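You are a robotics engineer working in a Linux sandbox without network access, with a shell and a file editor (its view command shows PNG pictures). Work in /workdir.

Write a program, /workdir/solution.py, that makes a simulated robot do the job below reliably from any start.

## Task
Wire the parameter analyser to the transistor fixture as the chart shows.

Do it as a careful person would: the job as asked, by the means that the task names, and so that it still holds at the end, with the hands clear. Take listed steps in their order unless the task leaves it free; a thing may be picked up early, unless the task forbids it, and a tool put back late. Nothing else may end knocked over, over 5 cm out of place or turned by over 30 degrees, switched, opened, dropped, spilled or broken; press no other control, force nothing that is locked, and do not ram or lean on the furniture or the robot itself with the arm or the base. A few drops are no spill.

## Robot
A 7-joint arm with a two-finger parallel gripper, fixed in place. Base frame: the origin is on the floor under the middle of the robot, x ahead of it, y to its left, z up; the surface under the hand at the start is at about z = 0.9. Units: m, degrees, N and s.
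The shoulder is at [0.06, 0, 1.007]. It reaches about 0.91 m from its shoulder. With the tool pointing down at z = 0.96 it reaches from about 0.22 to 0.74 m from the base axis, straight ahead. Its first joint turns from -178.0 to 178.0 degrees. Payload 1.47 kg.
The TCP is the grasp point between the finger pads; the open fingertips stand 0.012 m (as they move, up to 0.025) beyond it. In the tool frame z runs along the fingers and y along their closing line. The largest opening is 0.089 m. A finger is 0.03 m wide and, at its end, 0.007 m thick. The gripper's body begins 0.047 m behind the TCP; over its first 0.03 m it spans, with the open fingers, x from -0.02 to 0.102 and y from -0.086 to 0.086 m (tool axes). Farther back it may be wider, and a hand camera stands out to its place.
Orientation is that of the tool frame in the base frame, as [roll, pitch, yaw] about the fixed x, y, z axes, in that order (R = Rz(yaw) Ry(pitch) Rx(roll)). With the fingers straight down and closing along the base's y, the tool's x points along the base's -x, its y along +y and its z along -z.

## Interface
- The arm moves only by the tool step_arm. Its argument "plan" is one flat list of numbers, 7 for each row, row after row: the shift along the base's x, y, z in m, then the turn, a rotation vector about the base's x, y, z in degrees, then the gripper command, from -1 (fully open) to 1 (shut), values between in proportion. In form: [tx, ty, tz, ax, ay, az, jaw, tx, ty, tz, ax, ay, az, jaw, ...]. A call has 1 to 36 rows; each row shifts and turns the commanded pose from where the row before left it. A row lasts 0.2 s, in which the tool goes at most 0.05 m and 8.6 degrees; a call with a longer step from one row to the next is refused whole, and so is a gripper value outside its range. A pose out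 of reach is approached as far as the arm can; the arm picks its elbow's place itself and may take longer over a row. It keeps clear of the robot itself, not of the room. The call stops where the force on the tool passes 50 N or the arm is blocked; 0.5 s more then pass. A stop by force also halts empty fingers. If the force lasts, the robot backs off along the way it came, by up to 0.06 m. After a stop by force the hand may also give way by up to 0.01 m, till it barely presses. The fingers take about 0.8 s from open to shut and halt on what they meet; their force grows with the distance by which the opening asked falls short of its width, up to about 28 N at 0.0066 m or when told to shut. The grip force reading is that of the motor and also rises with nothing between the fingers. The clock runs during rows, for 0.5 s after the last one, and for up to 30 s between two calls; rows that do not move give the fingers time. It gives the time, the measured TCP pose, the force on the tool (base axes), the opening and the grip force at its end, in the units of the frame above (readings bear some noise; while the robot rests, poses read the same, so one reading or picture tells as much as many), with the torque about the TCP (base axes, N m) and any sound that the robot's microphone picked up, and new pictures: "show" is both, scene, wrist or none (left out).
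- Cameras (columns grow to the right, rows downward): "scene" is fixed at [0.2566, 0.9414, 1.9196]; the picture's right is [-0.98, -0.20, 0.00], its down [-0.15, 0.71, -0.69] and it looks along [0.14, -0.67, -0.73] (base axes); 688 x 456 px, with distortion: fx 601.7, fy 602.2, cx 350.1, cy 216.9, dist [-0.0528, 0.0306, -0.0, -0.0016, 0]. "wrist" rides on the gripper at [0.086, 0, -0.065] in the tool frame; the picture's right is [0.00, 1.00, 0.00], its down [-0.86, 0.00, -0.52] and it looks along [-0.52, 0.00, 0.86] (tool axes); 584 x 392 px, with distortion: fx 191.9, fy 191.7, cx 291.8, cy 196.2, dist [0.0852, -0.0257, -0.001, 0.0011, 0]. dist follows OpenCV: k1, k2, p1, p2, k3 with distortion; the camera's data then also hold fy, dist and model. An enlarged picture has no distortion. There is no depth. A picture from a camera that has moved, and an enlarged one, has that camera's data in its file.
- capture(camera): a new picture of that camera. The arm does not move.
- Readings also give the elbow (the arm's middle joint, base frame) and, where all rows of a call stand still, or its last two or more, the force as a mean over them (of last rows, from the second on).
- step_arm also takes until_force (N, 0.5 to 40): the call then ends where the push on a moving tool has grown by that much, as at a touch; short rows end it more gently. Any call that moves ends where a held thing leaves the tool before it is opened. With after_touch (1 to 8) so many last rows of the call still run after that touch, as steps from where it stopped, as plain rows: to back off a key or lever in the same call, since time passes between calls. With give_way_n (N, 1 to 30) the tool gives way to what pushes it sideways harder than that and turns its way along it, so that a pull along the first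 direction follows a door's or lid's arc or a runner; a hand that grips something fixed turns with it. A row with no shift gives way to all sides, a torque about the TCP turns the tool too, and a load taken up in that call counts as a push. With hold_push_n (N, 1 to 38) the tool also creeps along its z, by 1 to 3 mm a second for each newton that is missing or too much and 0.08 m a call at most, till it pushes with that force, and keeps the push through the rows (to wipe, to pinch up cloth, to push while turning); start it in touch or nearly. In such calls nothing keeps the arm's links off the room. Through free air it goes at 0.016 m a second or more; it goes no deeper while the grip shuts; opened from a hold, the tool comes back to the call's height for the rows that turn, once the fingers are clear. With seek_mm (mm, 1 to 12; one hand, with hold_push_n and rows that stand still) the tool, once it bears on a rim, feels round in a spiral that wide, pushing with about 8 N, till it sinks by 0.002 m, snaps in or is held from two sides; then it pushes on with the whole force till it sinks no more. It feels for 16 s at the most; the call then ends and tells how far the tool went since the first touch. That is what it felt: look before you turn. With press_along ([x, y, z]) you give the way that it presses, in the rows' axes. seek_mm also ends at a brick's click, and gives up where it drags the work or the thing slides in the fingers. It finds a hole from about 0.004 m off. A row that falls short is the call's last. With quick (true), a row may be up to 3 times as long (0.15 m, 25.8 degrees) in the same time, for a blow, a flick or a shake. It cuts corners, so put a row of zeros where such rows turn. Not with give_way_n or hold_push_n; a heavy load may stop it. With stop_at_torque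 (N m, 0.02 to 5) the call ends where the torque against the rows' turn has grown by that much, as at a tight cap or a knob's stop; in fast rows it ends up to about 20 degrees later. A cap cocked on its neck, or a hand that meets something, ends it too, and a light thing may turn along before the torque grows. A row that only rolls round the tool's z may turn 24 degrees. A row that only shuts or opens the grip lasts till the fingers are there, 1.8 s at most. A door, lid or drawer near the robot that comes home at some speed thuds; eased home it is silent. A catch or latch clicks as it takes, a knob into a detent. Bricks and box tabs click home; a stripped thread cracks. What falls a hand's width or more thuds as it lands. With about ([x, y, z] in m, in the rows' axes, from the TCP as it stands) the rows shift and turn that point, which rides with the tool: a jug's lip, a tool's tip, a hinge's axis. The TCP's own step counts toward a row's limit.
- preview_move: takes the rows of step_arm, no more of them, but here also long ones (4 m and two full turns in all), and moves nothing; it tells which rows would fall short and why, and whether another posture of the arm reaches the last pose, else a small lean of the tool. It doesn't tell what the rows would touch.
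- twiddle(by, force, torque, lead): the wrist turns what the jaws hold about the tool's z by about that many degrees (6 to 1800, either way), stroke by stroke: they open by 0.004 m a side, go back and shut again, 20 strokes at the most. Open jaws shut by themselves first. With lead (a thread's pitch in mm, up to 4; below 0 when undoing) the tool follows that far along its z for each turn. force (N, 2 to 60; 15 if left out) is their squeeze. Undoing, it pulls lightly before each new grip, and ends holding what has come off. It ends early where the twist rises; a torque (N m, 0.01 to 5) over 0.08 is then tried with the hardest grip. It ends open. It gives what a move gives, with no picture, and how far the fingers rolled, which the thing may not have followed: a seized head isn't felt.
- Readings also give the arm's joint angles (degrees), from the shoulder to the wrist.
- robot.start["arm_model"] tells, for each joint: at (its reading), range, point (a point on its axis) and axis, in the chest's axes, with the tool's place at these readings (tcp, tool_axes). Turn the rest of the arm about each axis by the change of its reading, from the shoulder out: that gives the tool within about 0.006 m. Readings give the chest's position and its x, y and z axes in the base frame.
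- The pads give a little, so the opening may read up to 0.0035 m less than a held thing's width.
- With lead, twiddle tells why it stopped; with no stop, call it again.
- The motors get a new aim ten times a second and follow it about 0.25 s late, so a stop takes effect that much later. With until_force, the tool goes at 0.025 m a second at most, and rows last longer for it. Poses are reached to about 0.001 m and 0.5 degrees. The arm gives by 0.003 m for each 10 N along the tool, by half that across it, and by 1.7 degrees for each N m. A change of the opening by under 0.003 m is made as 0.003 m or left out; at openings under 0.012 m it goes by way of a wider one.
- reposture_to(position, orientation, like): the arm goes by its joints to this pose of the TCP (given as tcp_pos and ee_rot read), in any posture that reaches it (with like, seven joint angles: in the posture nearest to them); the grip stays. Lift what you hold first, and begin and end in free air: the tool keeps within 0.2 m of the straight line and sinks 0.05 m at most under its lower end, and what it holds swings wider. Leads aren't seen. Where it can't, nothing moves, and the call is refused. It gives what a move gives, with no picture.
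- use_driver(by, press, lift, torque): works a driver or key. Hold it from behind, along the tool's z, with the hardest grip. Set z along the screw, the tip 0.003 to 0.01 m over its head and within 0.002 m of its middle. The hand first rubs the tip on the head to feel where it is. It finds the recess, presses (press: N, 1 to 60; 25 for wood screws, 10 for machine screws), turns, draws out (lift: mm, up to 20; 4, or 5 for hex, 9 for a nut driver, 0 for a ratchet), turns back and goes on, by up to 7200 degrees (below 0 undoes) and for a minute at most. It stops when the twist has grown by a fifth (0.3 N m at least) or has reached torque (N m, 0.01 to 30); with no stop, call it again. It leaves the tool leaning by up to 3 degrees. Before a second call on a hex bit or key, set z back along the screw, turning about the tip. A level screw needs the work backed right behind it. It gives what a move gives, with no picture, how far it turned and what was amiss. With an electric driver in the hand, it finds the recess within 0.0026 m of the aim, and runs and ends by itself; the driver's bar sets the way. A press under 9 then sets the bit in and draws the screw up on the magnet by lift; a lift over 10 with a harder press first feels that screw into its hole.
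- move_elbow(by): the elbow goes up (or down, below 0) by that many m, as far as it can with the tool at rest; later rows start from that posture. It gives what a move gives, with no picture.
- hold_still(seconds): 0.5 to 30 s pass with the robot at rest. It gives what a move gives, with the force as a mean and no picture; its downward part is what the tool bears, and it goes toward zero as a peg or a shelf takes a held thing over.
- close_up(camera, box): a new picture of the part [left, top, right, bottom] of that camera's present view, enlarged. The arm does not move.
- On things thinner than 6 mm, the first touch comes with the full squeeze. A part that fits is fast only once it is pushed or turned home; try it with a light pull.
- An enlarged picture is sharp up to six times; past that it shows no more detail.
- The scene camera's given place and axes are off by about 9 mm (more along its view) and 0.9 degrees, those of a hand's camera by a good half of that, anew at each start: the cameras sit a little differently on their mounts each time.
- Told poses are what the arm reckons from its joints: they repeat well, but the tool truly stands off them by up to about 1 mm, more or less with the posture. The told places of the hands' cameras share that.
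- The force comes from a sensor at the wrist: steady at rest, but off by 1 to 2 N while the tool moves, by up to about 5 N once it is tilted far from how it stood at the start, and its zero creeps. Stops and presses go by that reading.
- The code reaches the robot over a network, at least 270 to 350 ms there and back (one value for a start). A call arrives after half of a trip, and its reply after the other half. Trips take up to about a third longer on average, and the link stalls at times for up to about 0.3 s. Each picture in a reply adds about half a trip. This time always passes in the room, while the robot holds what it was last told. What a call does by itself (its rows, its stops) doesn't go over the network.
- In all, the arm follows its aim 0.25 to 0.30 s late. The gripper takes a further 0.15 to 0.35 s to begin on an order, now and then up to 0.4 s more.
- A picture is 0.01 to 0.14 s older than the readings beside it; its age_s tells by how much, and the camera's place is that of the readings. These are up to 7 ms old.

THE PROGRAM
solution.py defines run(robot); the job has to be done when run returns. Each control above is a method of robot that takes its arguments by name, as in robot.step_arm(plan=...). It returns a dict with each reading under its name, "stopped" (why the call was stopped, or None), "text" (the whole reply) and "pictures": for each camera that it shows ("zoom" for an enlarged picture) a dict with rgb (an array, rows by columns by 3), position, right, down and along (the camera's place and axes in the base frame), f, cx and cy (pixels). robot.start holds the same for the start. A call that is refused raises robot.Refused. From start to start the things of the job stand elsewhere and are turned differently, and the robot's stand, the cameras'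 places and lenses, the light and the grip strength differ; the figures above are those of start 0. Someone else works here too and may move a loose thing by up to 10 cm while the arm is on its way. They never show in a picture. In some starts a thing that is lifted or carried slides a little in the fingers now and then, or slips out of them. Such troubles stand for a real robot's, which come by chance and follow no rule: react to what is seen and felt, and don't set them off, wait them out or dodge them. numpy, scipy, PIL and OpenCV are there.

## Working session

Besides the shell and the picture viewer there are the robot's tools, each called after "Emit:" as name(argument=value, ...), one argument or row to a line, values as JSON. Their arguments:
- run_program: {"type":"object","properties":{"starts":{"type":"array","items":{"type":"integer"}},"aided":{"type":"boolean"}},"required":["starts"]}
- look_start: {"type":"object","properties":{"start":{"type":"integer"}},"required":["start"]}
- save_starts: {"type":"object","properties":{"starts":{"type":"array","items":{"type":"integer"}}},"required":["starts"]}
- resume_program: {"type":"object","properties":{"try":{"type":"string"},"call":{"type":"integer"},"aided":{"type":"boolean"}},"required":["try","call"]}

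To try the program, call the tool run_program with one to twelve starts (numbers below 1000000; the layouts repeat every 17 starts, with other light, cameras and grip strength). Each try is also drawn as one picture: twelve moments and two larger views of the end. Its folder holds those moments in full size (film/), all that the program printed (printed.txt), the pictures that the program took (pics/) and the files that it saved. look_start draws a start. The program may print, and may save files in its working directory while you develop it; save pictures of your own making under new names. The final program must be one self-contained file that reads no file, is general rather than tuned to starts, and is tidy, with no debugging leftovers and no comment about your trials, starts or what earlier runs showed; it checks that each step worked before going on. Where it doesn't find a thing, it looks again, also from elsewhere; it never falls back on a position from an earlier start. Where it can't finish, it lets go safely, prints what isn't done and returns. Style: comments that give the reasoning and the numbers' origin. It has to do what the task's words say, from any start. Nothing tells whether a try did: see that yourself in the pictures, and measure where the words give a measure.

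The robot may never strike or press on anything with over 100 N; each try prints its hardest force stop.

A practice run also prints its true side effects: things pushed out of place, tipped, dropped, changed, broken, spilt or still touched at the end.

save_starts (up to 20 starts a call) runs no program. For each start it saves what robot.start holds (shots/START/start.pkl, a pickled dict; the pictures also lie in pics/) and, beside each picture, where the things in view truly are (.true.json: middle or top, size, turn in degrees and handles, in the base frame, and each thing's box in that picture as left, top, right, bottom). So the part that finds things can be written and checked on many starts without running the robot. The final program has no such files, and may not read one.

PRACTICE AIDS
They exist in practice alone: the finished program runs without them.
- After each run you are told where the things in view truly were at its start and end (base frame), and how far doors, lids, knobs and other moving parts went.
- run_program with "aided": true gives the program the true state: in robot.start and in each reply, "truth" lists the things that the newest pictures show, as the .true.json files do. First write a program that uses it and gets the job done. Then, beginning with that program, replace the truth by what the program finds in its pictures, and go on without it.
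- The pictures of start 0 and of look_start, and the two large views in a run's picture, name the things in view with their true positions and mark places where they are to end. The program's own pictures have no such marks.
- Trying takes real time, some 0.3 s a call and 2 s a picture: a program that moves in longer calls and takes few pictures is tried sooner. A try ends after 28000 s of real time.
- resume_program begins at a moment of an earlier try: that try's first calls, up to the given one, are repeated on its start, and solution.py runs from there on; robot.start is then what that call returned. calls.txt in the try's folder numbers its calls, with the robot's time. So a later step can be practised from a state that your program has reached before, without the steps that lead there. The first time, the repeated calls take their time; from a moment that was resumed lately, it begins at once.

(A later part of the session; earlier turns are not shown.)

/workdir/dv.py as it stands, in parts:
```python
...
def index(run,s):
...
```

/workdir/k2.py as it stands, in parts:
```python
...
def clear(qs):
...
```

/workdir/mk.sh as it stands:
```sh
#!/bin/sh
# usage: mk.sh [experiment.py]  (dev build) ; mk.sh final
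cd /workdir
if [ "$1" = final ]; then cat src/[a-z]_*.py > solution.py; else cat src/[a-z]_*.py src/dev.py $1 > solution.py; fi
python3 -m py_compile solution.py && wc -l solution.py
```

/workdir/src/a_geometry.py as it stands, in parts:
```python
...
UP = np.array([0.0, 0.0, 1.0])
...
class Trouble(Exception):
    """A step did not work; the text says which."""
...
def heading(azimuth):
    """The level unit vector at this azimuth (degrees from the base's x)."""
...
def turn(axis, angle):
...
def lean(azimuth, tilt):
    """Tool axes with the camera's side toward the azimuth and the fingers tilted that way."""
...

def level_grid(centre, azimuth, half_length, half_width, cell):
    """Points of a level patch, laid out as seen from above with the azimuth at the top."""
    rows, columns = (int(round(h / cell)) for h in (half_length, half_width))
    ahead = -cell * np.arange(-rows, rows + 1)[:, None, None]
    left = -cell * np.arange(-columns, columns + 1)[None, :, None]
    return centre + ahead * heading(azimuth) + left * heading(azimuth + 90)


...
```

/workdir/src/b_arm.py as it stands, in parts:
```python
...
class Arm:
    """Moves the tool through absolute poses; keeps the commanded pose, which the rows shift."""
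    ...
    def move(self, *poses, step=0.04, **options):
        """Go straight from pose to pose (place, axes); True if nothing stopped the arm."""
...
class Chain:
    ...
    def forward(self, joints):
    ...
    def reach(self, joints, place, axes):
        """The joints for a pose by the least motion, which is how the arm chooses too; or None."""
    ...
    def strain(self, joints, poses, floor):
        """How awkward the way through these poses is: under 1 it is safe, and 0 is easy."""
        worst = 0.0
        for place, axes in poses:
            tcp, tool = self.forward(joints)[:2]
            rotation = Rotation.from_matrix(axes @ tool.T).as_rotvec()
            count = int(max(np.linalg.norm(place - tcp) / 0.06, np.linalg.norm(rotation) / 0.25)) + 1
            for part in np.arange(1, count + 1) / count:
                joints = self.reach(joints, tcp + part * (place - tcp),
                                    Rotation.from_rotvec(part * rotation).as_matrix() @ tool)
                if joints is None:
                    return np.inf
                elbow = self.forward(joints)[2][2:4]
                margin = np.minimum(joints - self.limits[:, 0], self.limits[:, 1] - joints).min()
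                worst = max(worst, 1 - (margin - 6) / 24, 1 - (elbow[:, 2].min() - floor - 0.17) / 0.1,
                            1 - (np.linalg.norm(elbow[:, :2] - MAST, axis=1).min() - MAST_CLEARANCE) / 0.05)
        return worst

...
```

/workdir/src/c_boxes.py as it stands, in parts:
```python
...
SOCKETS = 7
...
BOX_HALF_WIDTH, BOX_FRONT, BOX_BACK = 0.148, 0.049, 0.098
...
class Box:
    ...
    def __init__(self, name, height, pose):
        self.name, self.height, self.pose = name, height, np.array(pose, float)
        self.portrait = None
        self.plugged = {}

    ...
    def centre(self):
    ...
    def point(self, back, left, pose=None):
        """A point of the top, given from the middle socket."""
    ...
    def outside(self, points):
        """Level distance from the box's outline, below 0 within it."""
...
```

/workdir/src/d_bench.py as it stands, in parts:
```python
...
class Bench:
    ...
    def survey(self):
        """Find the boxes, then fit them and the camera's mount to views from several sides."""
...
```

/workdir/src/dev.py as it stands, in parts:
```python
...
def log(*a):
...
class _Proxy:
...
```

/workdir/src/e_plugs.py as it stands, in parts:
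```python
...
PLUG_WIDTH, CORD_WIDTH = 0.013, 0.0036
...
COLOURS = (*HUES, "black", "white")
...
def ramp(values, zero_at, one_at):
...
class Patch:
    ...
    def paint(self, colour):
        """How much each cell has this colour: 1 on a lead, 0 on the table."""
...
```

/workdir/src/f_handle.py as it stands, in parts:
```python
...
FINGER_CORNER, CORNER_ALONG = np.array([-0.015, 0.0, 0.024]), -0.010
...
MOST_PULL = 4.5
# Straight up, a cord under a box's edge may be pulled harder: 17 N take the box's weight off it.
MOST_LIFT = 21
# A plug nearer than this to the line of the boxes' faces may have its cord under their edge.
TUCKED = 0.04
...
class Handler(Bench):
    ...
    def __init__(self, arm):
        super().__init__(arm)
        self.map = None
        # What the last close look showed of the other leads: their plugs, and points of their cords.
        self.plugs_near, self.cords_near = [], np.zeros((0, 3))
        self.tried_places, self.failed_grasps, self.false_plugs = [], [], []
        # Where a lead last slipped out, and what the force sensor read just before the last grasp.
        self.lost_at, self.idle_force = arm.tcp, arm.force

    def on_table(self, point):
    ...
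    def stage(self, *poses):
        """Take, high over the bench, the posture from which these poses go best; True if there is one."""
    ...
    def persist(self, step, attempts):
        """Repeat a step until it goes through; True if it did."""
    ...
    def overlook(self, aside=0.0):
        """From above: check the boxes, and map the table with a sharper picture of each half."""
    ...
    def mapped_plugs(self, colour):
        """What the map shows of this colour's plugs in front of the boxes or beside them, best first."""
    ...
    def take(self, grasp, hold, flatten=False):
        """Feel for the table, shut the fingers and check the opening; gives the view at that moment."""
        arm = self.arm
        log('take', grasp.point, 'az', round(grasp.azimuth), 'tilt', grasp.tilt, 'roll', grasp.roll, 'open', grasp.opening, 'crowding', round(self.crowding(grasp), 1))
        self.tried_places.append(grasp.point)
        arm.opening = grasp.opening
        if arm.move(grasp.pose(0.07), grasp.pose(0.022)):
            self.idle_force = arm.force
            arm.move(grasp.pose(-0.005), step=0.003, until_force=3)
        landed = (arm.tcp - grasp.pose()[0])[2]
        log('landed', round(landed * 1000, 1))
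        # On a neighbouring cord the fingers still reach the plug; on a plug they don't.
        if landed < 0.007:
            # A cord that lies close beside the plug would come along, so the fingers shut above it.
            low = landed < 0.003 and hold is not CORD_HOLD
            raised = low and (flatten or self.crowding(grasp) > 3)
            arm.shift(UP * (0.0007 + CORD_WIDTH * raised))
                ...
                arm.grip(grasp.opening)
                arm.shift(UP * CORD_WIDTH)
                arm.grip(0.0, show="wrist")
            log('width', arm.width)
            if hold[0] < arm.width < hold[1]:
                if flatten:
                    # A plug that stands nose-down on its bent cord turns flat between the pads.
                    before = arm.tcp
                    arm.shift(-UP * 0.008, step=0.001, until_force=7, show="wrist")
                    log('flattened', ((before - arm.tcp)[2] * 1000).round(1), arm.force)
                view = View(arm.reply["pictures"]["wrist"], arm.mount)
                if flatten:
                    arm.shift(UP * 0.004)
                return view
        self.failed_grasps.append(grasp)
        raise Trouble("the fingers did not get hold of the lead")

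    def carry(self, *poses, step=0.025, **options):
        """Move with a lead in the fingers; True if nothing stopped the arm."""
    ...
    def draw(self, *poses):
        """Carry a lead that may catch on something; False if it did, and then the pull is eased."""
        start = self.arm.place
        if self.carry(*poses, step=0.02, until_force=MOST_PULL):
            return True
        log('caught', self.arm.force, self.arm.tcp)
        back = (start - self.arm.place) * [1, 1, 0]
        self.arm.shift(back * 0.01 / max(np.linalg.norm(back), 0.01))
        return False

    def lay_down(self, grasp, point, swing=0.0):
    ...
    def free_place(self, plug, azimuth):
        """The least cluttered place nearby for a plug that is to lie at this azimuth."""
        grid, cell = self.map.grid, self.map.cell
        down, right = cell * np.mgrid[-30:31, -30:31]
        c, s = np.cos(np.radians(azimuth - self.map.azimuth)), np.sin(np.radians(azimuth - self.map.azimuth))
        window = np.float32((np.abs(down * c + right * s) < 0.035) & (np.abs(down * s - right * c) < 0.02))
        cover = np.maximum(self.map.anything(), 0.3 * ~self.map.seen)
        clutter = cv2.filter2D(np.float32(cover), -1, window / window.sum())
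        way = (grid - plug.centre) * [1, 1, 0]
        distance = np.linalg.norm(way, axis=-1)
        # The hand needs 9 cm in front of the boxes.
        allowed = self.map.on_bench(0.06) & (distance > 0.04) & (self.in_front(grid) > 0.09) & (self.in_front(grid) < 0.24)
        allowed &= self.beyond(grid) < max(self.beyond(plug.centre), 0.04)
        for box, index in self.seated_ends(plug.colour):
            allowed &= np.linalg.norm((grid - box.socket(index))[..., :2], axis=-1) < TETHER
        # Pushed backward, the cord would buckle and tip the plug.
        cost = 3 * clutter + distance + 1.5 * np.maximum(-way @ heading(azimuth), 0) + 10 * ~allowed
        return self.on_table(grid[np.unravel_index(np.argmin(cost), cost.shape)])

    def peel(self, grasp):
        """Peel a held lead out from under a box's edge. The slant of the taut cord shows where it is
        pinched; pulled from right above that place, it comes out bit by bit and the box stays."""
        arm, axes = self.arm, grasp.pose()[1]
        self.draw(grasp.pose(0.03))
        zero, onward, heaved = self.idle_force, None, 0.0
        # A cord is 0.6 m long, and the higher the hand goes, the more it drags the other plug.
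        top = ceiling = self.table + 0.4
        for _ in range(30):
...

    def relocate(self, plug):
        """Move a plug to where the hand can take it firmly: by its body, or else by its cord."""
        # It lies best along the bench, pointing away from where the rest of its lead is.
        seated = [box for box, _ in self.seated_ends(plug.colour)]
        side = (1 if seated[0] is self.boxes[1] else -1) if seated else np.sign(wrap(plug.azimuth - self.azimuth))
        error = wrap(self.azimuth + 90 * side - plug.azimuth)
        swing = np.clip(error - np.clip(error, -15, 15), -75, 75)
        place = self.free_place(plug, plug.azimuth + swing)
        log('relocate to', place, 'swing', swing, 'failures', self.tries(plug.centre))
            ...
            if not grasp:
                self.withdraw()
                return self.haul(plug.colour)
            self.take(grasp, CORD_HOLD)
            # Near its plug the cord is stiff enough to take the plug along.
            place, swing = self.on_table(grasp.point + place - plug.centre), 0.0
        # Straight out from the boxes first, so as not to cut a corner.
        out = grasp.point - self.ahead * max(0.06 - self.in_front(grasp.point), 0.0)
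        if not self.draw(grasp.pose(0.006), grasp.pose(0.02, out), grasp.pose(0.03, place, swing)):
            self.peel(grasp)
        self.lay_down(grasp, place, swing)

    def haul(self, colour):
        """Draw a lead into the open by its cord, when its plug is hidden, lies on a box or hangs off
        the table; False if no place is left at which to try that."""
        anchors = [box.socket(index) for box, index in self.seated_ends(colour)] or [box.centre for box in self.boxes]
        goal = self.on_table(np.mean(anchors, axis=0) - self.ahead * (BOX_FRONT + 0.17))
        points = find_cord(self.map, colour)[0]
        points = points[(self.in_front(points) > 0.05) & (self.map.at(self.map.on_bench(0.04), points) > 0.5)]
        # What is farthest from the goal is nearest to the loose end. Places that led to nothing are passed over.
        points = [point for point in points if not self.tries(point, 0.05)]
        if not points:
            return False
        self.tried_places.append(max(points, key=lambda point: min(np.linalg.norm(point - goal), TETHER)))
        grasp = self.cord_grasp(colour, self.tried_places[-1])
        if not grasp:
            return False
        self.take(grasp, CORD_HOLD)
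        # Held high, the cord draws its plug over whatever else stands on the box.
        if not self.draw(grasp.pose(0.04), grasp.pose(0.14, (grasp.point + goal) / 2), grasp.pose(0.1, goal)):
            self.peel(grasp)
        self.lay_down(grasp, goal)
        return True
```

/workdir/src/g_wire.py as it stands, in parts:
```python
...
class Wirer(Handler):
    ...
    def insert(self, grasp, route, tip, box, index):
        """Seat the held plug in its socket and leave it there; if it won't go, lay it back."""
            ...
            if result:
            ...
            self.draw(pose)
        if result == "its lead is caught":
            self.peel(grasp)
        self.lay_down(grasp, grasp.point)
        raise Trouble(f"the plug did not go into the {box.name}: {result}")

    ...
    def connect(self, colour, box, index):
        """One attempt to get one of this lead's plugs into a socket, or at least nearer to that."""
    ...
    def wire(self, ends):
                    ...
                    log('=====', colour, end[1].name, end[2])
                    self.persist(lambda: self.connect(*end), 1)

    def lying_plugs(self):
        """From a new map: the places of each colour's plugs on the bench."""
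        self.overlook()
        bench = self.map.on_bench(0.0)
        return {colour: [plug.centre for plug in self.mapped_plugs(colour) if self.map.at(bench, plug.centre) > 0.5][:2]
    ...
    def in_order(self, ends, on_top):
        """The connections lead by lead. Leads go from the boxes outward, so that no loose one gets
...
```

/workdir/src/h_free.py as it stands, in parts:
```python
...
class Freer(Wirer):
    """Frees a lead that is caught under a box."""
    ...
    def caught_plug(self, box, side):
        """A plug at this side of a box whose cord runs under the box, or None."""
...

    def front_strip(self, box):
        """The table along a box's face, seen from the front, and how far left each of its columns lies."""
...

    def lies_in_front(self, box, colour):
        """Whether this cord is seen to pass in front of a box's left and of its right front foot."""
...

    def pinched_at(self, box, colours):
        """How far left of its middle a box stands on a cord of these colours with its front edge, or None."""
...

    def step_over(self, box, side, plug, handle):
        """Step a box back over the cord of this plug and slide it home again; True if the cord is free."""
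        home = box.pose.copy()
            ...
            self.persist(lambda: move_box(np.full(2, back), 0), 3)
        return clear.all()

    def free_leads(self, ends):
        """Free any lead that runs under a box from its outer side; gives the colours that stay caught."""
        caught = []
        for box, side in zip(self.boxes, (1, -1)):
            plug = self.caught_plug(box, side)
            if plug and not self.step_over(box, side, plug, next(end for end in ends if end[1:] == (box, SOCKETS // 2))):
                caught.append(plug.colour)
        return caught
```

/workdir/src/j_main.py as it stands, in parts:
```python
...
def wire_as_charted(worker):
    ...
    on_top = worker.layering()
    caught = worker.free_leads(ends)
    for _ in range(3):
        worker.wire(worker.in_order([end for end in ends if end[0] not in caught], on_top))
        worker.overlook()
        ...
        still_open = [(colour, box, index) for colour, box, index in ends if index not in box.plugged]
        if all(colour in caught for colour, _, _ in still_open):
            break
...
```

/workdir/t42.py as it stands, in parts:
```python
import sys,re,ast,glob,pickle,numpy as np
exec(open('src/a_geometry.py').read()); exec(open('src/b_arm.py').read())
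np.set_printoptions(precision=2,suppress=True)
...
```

```bash
cd /workdir && cat src/i_chart.py; cat t46.py sm.py lg.py t43.py
```

```text
# ---------------------------------------------------------------- reading the chart

# The chart stands about this far behind the sockets and leans back by this many degrees. That
# only serves to see it roughly square; its colour bars then give its exact lie.
CHART_BACK, CHART_LEAN, CHART_CELL = 0.19, 10, 0.001
# Its print, in lengths of a colour bar: the rows' pitch, and how far from a bar's left end the
# analyser's and the fixture's socket are named.
ROW_PITCH = 0.22
NAME_COLUMNS = ((-0.66, -0.03), (1.03, 1.40))


def find_bars(colours, seen):
    """Left and right end (column, row) of each hue's bar in an upright picture of the chart."""
    colours = cv2.GaussianBlur(colours, (0, 0), 1.0)
    # The paper is the lightest colourless thing about.
    darkest = colours.min(-1) * seen
    tone = colours / np.median(colours[darkest >= np.percentile(darkest, 92)], axis=0)
    hue, chroma = hue_and_chroma(tone)
    nearest = np.argmin([np.abs(wrap(hue - middle)) for middle, _ in HUES.values()], axis=0)
    bars = {}
    for number, colour in enumerate(HUES):
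        # Closing along the bar bridges the word that is printed on it.
        paint = np.uint8(seen & (nearest == number) & (chroma > 0.2) & (chroma > 0.35 * tone.max(-1)))
        paint = cv2.morphologyEx(paint, cv2.MORPH_CLOSE, np.ones((1, 55)))
        for outline in cv2.findContours(paint, cv2.RETR_EXTERNAL, cv2.CHAIN_APPROX_SIMPLE)[0]:
            middle, size, angle = cv2.minAreaRect(outline)
            length, height = max(size), min(size)
            half = length / 2 * heading(angle if size[0] > size[1] else angle + 90)[:2]
            # A bar is about 15 cm long and a ninth as high.
            if (0.1 < length * CHART_CELL < 0.22 and 6 * height < length < 14 * height
                    and cv2.contourArea(outline) > 0.6 * length * height and abs(half[0]) > 0.45 * length):
                bars[colour] = np.array([middle - half, middle + half])[::1 if half[0] > 0 else -1]
    return bars


def chart_layout(view, plane):
    """Each hue's row, counted from the topmost, and a map from (bar lengths, rows) to points; or None."""
    bars = find_bars(*view.sample(plane))
    if len(bars) < len(HUES):
        return None
    colours = sorted(bars, key=lambda colour: bars[colour][:, 1].mean())
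    ends = np.array([bars[colour] for colour in colours])
    gaps = np.diff(ends[..., 1].mean(1)) / (ROW_PITCH * np.linalg.norm(ends[:, 1] - ends[:, 0], axis=1).mean())
    rows = np.r_[0, np.cumsum(np.rint(gaps))].astype(int)
    homography, _ = cv2.findHomography(np.float64([(end, row) for row in rows for end in (0, 1)]), ends.reshape(-1, 2))
    if homography is None:
        return None

    def points(across, down):
        cells = cv2.perspectiveTransform(np.stack(np.meshgrid(np.float64(across), np.float64(down)), -1), homography)
        return grid_point(plane, cells[..., 1:], cells[..., :1])

    return dict(zip(rows, colours)), points


def word_in(ink):
    """The word in the middle of a patch (ink is bright), cut to its outline and brought to one size."""
    ink = cv2.GaussianBlur(ink - np.median(ink), (0, 0), 0.8)
    height, width = ink.shape
    pieces, _ = ndimage.label(ink > 0.5 * np.percentile(ink[height // 4:-height // 4, width // 4:-width // 4], 97))
    # Neighbouring words and the paper's edge run out of the patch, and grain is small.
    letters = np.array([(rows.start, columns.start, rows.stop, columns.stop) for rows, columns in ndimage.find_objects(pieces)
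                        if 0 < rows.start < rows.stop - 0.15 * height and rows.stop < height
                        and 0 < columns.start and columns.stop < width])
    if not len(letters):
        return np.zeros((24, 48), np.float32)
    (top, left), (bottom, right) = letters[:, :2].min(0), letters[:, 2:].max(0)
    return cv2.GaussianBlur(cv2.resize(ink[top:bottom, left:right], (48, 24)), (0, 0), 1.0)


def socket_names(box):
    """Pictures of the names that are printed in front of a box's sockets."""
    ink = box.grey(box.portrait) * (-1 if box.name == "analyser" else 1)
    back, left = np.moveaxis(box.local(box.top_grid(box.pose, 0.0, PORTRAIT_CELL))[..., :2], -1, 0)
    band = ink[(back[:, 0] < -0.012) & (back[:, 0] > -0.046)]
    return [word_in(band[:, np.abs(left[0] - (SOCKETS // 2 - index) * PITCH) < 0.021]) for index in range(SOCKETS)]


def chart_in(view, plane, boxes):
    """(colour, analyser's socket, fixture's socket) for each row; None unless all of it reads clearly."""
    layout = chart_layout(view, plane)
    if not layout:
        return None
    hues, points = layout
    # The black and the white row may lie above, between or below the others.
    for first in range(max(hues) - SOCKETS + 1, 1):
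        rows, sockets = range(first, first + SOCKETS), []
        for box, (start, stop) in zip(boxes, NAME_COLUMNS):
            # Chart and boxes share their type, so the names are matched as pictures.
            words = [word_in(-view.sample(points(np.arange(start, stop, 0.004), row + np.linspace(-0.8, 0.8, 88)))[0].mean(-1))
                     for row in rows]
            names = socket_names(box)
            scores = np.array([[correlate(word, name)[0, 0] * bool(name.any()) for name in names] for word in words])
            log('chart', box.name, scores.argmax(1), scores.max(1).round(2), (scores.max(1) - np.sort(scores)[:, -2]).round(2))
            if scores.max(1).min() > 0.6 and len(set(scores.argmax(1))) == SOCKETS:
                sockets.append(scores.argmax(1).tolist())
        plain = sorted(set(rows) - set(hues), key=lambda row: view.sample(points([0.1, 0.15, 0.85, 0.9], [row]))[0].mean())
        if len(sockets) == 2 and len(plain) == 2:
            colours = {**hues, plain[0]: "black", plain[1]: "white"}
            return list(zip([colours[row] for row in rows], *sockets))
    return None


def read_chart(bench):
    """Look at the chart, from several places if need be, until it reads clearly."""
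    arm, middle = bench.arm, sum(box.centre for box in bench.boxes) / 2
    slope = turn(bench.left, CHART_LEAN) @ UP
    plane = (middle + bench.ahead * CHART_BACK + slope * np.arange(0.36, -0.1, -CHART_CELL)[:, None, None]
             + bench.left * np.arange(0.5, -0.5, -CHART_CELL)[:, None])
    for near, aside in product((0.13, 0.2, 0.08), (0.0, 0.14, -0.14)):
        # The hand can't lean much further without twisting the arm; the wide lens still takes the chart in.
        arm.move(camera_pose(middle - bench.ahead * near + bench.left * aside + UP * (0.32 + 0.4 * near), bench.azimuth, 28))
        layout = chart_layout(arm.look(), plane)
        if layout:
            hues, points = layout
            close = arm.look_at(points([NAME_COLUMNS[0][0], NAME_COLUMNS[1][1]], [max(hues) - SOCKETS, SOCKETS]))
            chart = chart_in(close, plane, bench.boxes)
            if chart:
                return chart
    raise Trouble("the chart could not be read")


from t43 import *
run=int(sys.argv[1]); L=[]
for s in sys.argv[2:]:
    n=0; k=0
    for l in open(rd(run,s)+'/log.txt'):
        w=l.split()
        if w[0]=='.': n=int(w[1])
        if w[0]=='pinch':
            a=np.ascontiguousarray(loadpic(picat(run,s,n))['rgb'][90:230]); cv2.putText(a,f'{s}@{n}',(2,130),0,0.6,(255,0,255),2); L.append(a); k+=1
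    L+=[np.zeros_like(L[0])]*(3-k)
show(L,3,0.9)
import sys,re,glob
run=int(sys.argv[1]); starts=sys.argv[2:] or sorted([d.split('start')[1] for d in glob.glob(f'/workdir/runs/{run:03d}_start*')],key=int)
SH={'the fingers did not get hold of the lead':'nohold','the lead slipped out':'SLIP','the arm was stopped':'STOPPED'}
for s in starts:
    n=0; out=[]; cur=None
    for l in open(f'/workdir/runs/{run:03d}_start{s}/log.txt'):
        w=l.split()
        if not w: continue
        if w[0]=='.': 
            n=int(w[1])
            if 'pop' in l: out.append(f'POP@{n}')
            if 'thud' in l: out.append(f'THUD@{n}')
            continue
        if w[0]=='=====':
            key=(w[1][:3]+w[2][0].upper()+w[3]) if w[1]!='slide' else 'slide'
            out.append(f'| {key}@{n}' if key!=cur else f',{n}'); cur=key
        elif w[0]=='TROUBLE':
            t=' '.join(w[1:]); out.append(SH.get(t,t.replace('the plug did not go into the ','').replace('analyser: ','').replace('fixture: ','')[:30]))
        elif w[0]=='relocate': out.append('reloc')
        elif w[0]=='swept': out.append('W')
        elif w[0]=='caught': out.append('CAUGHT')
        elif w[0]=='cord': out.append('cord')
        elif w[0]=='push' and w[1]!='seated': out.append(w[1][0])
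        elif w[0]=='measured': 
            v=re.findall(r'-?\d+\.\d*',l); out.append(f'M{w[1][0]}({float(v[0]):.3f},{float(v[1]):.3f},{float(v[3]):.0f})')
        elif w[0]=='stands' and out and out[-1]!='INSPECT': out.append('INSPECT'); cur=None
    t=' '.join(out).replace(' ,',',')
    t=re.sub(r'(\| \w+@\d+ )+(?=\||INSPECT)',lambda m:'|'+'.'*m.group(0).count('|')+' ',t)
    print(s,':',t[:int(1500)],'\n')
import sys,re
run,s=int(sys.argv[1]),sys.argv[2]
a=int(sys.argv[3]) if len(sys.argv)>3 else 0; b=int(sys.argv[4]) if len(sys.argv)>4 else 10**9
skip=sys.argv[5].split(',') if len(sys.argv)>5 else []
n=0; last=None; rep=[]
for l in open(f'/workdir/runs/{run:03d}_start{s}/log.txt'):
    l=l.rstrip().replace('np.float64','').replace('array','')
    if l.startswith('   .'):
        n=int(l.split()[1])
        if 'calls' in skip and a<=n<=b: print(l[:170])
        continue
    if a<=n<=b and l.split()[0] not in skip and l.split()[0] not in ('strain','mount'):
        print(n,re.sub(r'(\d\.\d{3})\d+',r'\1',re.sub(r' +',' ',l))[:260])
from dv import *
def picat(run,s,n):
    fs=[f for f in allpics(run,s) if not os.path.basename(f).startswith('000')]; k=0; last=None
    for l in open(rd(run,s)+'/log.txt'):
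        if l.startswith('   .'):
            if int(l.split()[1])>n: break
            if (' capture ' in l or ' close_up ' in l or l.rstrip().endswith('[pic]')) and k<len(fs): last=fs[k]; k+=1
    return last
if __name__=='__main__':
    run=int(sys.argv[1]); L=[]
    for x in sys.argv[2:]:
        s,n=map(int,x.rstrip('f').split('@')); f=picat(run,s,n); a=loadpic(f)['rgb']
        if 'wrist' in f and not x.endswith('f'): a=cv2.resize(a[146:266,202:382],(584,392),interpolation=cv2.INTER_CUBIC)
        a=np.ascontiguousarray(a); cv2.putText(a,x,(2,16),0,0.6,(255,0,255),2); L.append(a)
    show(L,3,0.7)
```

```bash
cd /workdir && cp -r src bak/src_039 && python3 - <<'EOF'
import re
def sub(path, old, new, count=1):
    s=open(path).read()
    assert s.count(old)>=1, (path, old[:60])
    open(path,'w').write(s.replace(old,new,count))

# pose interpolation
sub('src/a_geometry.py', '''def level_grid(''', '''def stations(first, last, most_turn, most_shift=np.inf):
    """Poses (place, axes) evenly spread over the straight way from one pose to another, ending with that."""
    shift, rotation = last[0] - first[0], Rotation.from_matrix(last[1] @ first[1].T).as_rotvec(degrees=True)
    count = int(max(np.linalg.norm(shift) / most_shift, np.linalg.norm(rotation) / most_turn)) + 1
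    return [(first[0] + share * shift, turn(rotation, share) @ first[1]) for share in np.arange(1, count + 1) / count]


def level_grid(''')
sub('src/b_arm.py', '''        for place, axes in poses:
            tcp, tool = self.forward(joints)[:2]
            rotation = Rotation.from_matrix(axes @ tool.T).as_rotvec()
            count = int(max(np.linalg.norm(place - tcp) / 0.06, np.linalg.norm(rotation) / 0.25)) + 1
            for part in np.arange(1, count + 1) / count:
                joints = self.reach(joints, tcp + part * (place - tcp),
                                    Rotation.from_rotvec(part * rotation).as_matrix() @ tool)
''', '''        for pose in poses:
            for station in stations(self.forward(joints)[:2], pose, 14, 0.06):
                joints = self.reach(joints, *station)
''')

f='src/f_handle.py'
sub(f, '''# Straight up, a cord under a box's edge may be pulled harder: 17 N take the box's weight off it.
MOST_LIFT = 21
''', '')
sub(f, '''        # Where a lead last slipped out, and what the force sensor read just before the last grasp.
        self.lost_at, self.idle_force = arm.tcp, arm.force
''', '''        # Where a lead last slipped out, and whether one has lately caught on something.
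        self.lost_at, self.snagged = arm.tcp, False
''')
sub(f, '''            self.idle_force = arm.force
''', '')
sub(f, '''step=0.001, until_force=7, show="wrist")''', '''step=0.001, until_force=14, show="wrist")''')
sub(f, '''        start = self.arm.place
        if self.carry(*poses, step=0.02, until_force=MOST_PULL):
            return True
        log('caught', self.arm.force, self.arm.tcp)
        back = (start - self.arm.place) * [1, 1, 0]
        self.arm.shift(back * 0.01 / max(np.linalg.norm(back), 0.01))
        return False
''', '''        arm, start = self.arm, self.arm.place
        for pose in poses:
            # The force reading strays by up to 5 N as the hand turns, so a wide turn takes several calls.
            for station in stations((arm.place, arm.axes), pose, 24):
                if not self.carry(station, step=0.02, until_force=MOST_PULL):
                    log('caught', arm.force, arm.tcp)
                    self.snagged, back = True, (start - arm.place) * [1, 1, 0]
                    arm.shift(back * 0.01 / max(np.linalg.norm(back), 0.01))
                    return False
        return True
''')
s=open(f).read()
a=s.index('    def peel(self, grasp):'); b=s.index('    def relocate(self, plug):')
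s=s[:a]+s[b:]
open(f,'w').write(s)
sub(f, '''        if not self.draw(grasp.pose(0.006), grasp.pose(0.02, out), grasp.pose(0.03, place, swing)):
            self.peel(grasp)
''', '''        self.draw(grasp.pose(0.006), grasp.pose(0.02, out), grasp.pose(0.03, place, swing))
''')
sub(f, '''        if not self.draw(grasp.pose(0.04), grasp.pose(0.14, (grasp.point + goal) / 2), grasp.pose(0.1, goal)):
            self.peel(grasp)
''', '''        self.draw(grasp.pose(0.04), grasp.pose(0.14, (grasp.point + goal) / 2), grasp.pose(0.1, goal))
''')
sub(f, '''        # Pushed backward, the cord would buckle and tip the plug.
        cost = 3 * clutter + distance + 1.5 * np.maximum(-way @ heading(azimuth), 0) + 10 * ~allowed
''', '''        # The open fingers need 5 cm beside other plugs, and where a grasp has been tried it may fail again.
        taken = [other.centre for colour in COLOURS for other in self.mapped_plugs(colour)[:2]] + self.tried_places[-3:]
        near = np.min([np.linalg.norm((grid - point)[..., :2], axis=-1) for point in [plug.centre, *taken]], axis=0)
        # Pushed backward, the cord would buckle and tip the plug.
        cost = 3 * clutter + distance + 1.5 * np.maximum(-way @ heading(azimuth), 0) + ramp(near, 0.055, 0.03) + 10 * ~allowed
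''')
sub('src/g_wire.py', '''        if result == "its lead is caught":
            self.peel(grasp)
''', '')
EOF
grep -n "peel\|idle_force\|MOST_LIFT" src/*.py; python3 lg.py 39 10 0 1000 | cut -c1-200; ls runs | tail -8
```

```text
038_start82
038_start83
038_start84
039_start68
039_start72
039_start78
039_start79
039_start82Traceback (most recent call last):
  File "/workdir/lg.py", line 6, in <module>
    for l in open(f'/workdir/runs/{run:03d}_start{s}/log.txt'):
             ~~~~^^^^^^^^^^^^^^^^^^^^^^^^^^^^^^^^^^^^^^^^^^^^^
FileNotFoundError: [Errno 2] No such file or directory: '/workdir/runs/039_start10/log.txt'
```

```bash
cd /workdir && for s in 68 72 78 79 82; do echo == $s; python3 lg.py 39 $s 0 1000 boxes,rough| cut -c1-160; done; python3 t46.py 39 68 72 78 79 82
```

```text
== 68
20 touching analyser yellow 0.105 [0.107 0.002]
20 pinch 0.074
24 nudged 0.074 [-22.3 -0.3 2.9] [-0.008 0.002 -0.002 ]
30 measured analyser [ 0.635 0.136 0.971 -4.588 -0.002] 0.950
37 touching analyser yellow 0.027 [0.147 0.120]
37 pinch 0.133
41 nudged 0.11 [ 0. -0.2 0.2] [-0.015 0.007 0.001]
47 measured analyser [ 0.640 0.138 0.971 -6.958 -0.002] 0.938
54 pinch None
57 touching fixture white 0.017 [0.123 0.106]
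57 fixture -0.010
== 72
20 touching analyser yellow 0.031 [0.132 0.100]
20 pinch 0.104
24 nudged 0.104 [-22. -0.3 5.2] [-0.011 0.008 0.002]
30 measured analyser [ 0.684 0.235 0.971 -3.925 -0.002] 0.972
37 pinch None
40 fixture None
== 78
20 touching analyser yellow 0.027 [-0.042 -0.069]
20 pinch -0.063
24 nudged -0.063 [-5.1 1.6 1.2] [-0.026 0.001 -0.000]
33 touching analyser yellow 0.027 [-0.042 -0.068]
33 pinch -0.063
37 nudged -0.063 [-5.8 1. 1.8] [-0.025 0.000 0.001 ]
46 touching analyser yellow 0.027 [-0.041 -0.068 ]
46 pinch -0.063
49 fixture None
== 79
20 touching analyser yellow 0.059 [-0.088 -0.147]
20 pinch -0.024
24 nudged -0.024 [-6.5 0.1 2.9] [-0.026 0.001 0.001 ]
33 touching analyser yellow 0.060 [-0.087 -0.147]
33 pinch -0.025
37 nudged -0.025 [-6.5 -0.2 2.7] [-0.026 0.000 0.000]
46 touching analyser yellow 0.061 [-0.086 -0.147]
46 pinch -0.025
49 fixture None
== 82
20 touching analyser yellow 0.063 [ 0.029 -0.033]
20 pinch -0.058
24 nudged -0.058 [-6.5 -0.8 2.8] [-0.026 0.000 0.001]
33 touching analyser yellow 0.061 [ 0.027 -0.033]
33 pinch -0.060
37 nudged -0.060 [-6.6 -0.3 2.7] [-0.026 0.000 0.000]
46 touching analyser yellow 0.061 [ 0.027 -0.033]
46 pinch -0.060
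49 fixture None
saved (640, 1584, 3)
```

View /workdir/v/a.png

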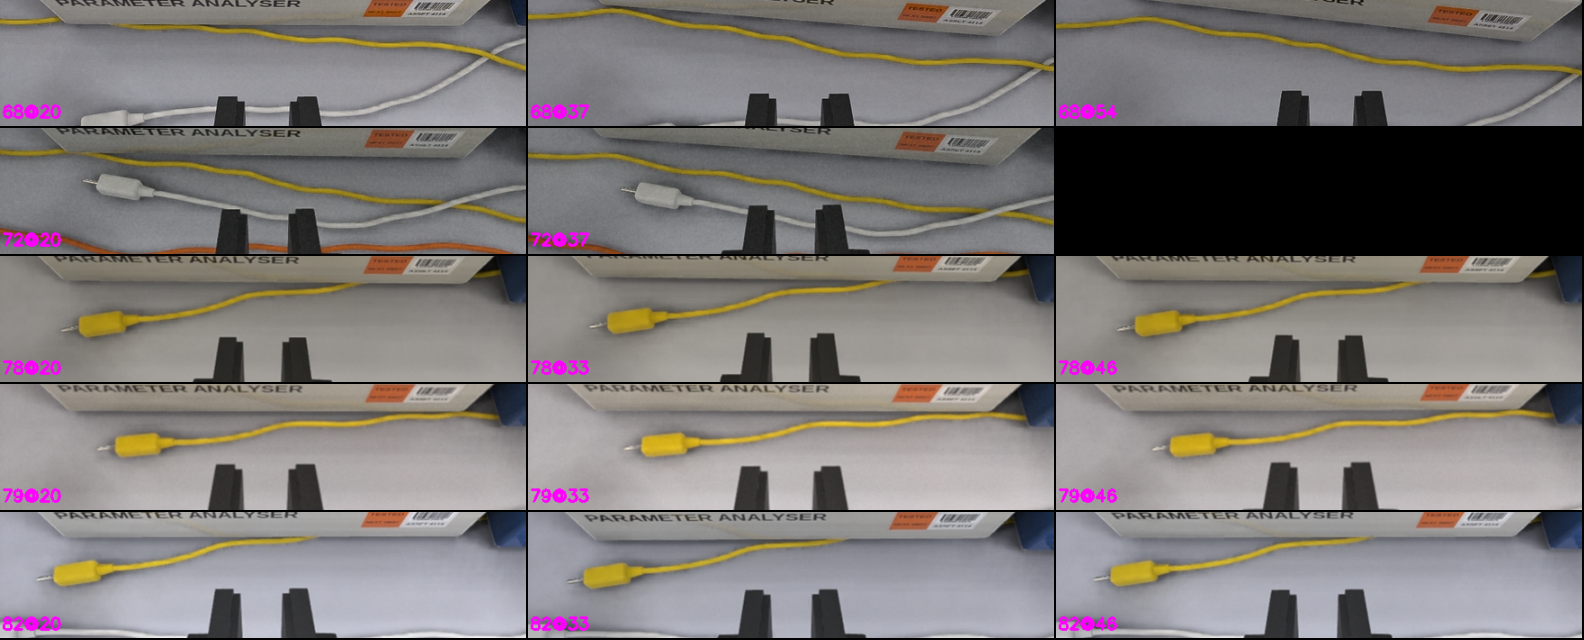

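```bash
cd /workdir && python3 - <<'EOF'
def sub(path, old, new, count=1):
    s=open(path).read()
    assert s.count(old)>=1, (path, old[:60])
    open(path,'w').write(s.replace(old,new,count))
h='src/h_free.py'; s=open(h).read()
a=s.index('    def front_strip'); b=s.index('    def lies_in_front'); strip=s[a:b]
s=s[:a]+s[b:]
a=s.index('    def pinched_at'); b=s.index('    def step_over')
s=s[:a]+s[b:]
a=s.index('    def free_leads')
s=s[:a]+'''    def free_leads(self, ends):
        """Free the leads that run under a box or that it stands on."""
        for box, side in zip(self.boxes, (1, -1)):
            plug = self.caught_plug(box, side)
            if plug:
                self.step_over(box, side, plug, next(end for end in ends if end[1:] == (box, SOCKETS // 2)))
            self.unpinch(box, [colour for colour in COLOURS if colour not in box.plugged.values()])


'''
open(h,'w').write(s)
sub(h,'''slide it home again; True if the cord is free."""''','''slide it home again."""''')
sub(h,'''        return clear.all()
''','')
f='src/f_handle.py'; s=open(f).read()
s=s.rstrip('\n')+'''

    # -------- a box that stands on a cord

'''+strip+'''    def pinched_side(self, box, colours):
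        """The side at which a cord of these colours runs under a box's front edge; 0 if none does."""
        patch, across = self.front_strip(box)
        within = np.abs(across) < BOX_HALF_WIDTH
        for colour in colours:
            found = patch.paint(colour) > 0.5
            touching = (found & (box.outside(patch.grid) < 0.003)).any(axis=0) & within
            if touching.any(): log('touching', box.name, colour, touching.sum() * patch.cell, across[touching][[0, -1]])
            # A cord that only hangs down the face covers less than this.
            if touching.sum() * patch.cell > 0.008:
                # It goes on under the box on the side where it is no longer seen.
                stretches, _ = ndimage.label((touching | ~found.any(axis=0)) & within)
                return np.sign(across[np.isin(stretches, stretches[touching])].mean())
        return 0

    def nudge(self, box, side):
        """Push a corner of a box back by about 2 cm. Pushed high up, its front edge bears less on the cord."""
        arm, axes = self.arm, lean(box.azimuth, 30)
        tip = axes @ (FINGER_CORNER * [-1, 1, 1])
        start, end = ((box.point(back - BOX_FRONT, side * (BOX_HALF_WIDTH - 0.023)) - UP * 0.018 - tip, axes)
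                      for back in (-0.015, 0.028))
        above = (start[0] + UP * 0.08 - self.ahead * 0.03, axes)
        arm.opening = PLUG_WIDTH
        if not (self.stage(above, start, end) and arm.move(above) and arm.move(start, step=0.01, until_force=4)):
            raise Trouble(f"the face of the {box.name} is out of reach")
        arm.move(end, step=0.003, until_force=MOST_NUDGE)
        log('nudged', side, arm.force, arm.tcp - end[0])
        arm.move(start, above, step=0.02)
        self.overlook()

    def unpinch(self, box, colours):
        """Push a box off any cord of these colours that it stands on, as far as it may leave its place."""
        for _ in range(4):
            side = np.linalg.norm(box.centre - box.home) < MOST_SHIFT and self.pinched_side(box, colours)
            log('pinch', side)
            if not (side and self.persist(lambda: self.nudge(box, side), 1)):
                return


'''
open(f,'w').write(s)
sub(f,'''# A plug nearer than this''','''# On a cord, a box's corner gives way at about 25 N. One push shifts its middle by up to 15 mm,
# and it has to end within 5 cm of its place.
MOST_NUDGE, MOST_SHIFT = 38, 0.027
# A plug nearer than this''')
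sub('src/c_boxes.py','''        self.portrait = None
''','''        self.portrait, self.home = None, self.centre.copy()
''')
sub('src/g_wire.py','''                    self.persist(lambda: self.connect(*end), 1)
''','''                    self.persist(lambda: self.connect(*end), 1)
                if self.snagged:
                    self.snagged = False
                    for box in self.boxes:
                        self.unpinch(box, [colour])
''')
j='src/j_main.py'
sub(j,'''    caught = worker.free_leads(ends)
''','''    worker.free_leads(ends)
''')
sub(j,'''worker.in_order([end for end in ends if end[0] not in caught], on_top)''','''worker.in_order(ends, on_top)''')
sub(j,'''        if all(colour in caught for colour, _, _ in still_open):''','''        if not still_open:''')
EOF
cat > e_nudge.py <<'EOF'
def run(robot):
    try:
        w=Freer(Arm(_Proxy(robot))); w.survey(); box=w.boxes[0]; log('home',box.home,box.centre)
        w.unpinch(box,COLOURS); w.overlook(); log('rough')
    except Exception: import traceback; log(traceback.format_exc()); print('EXC')
EOF
./mk.sh e_nudge.py
```

```text
1915 solution.py
```

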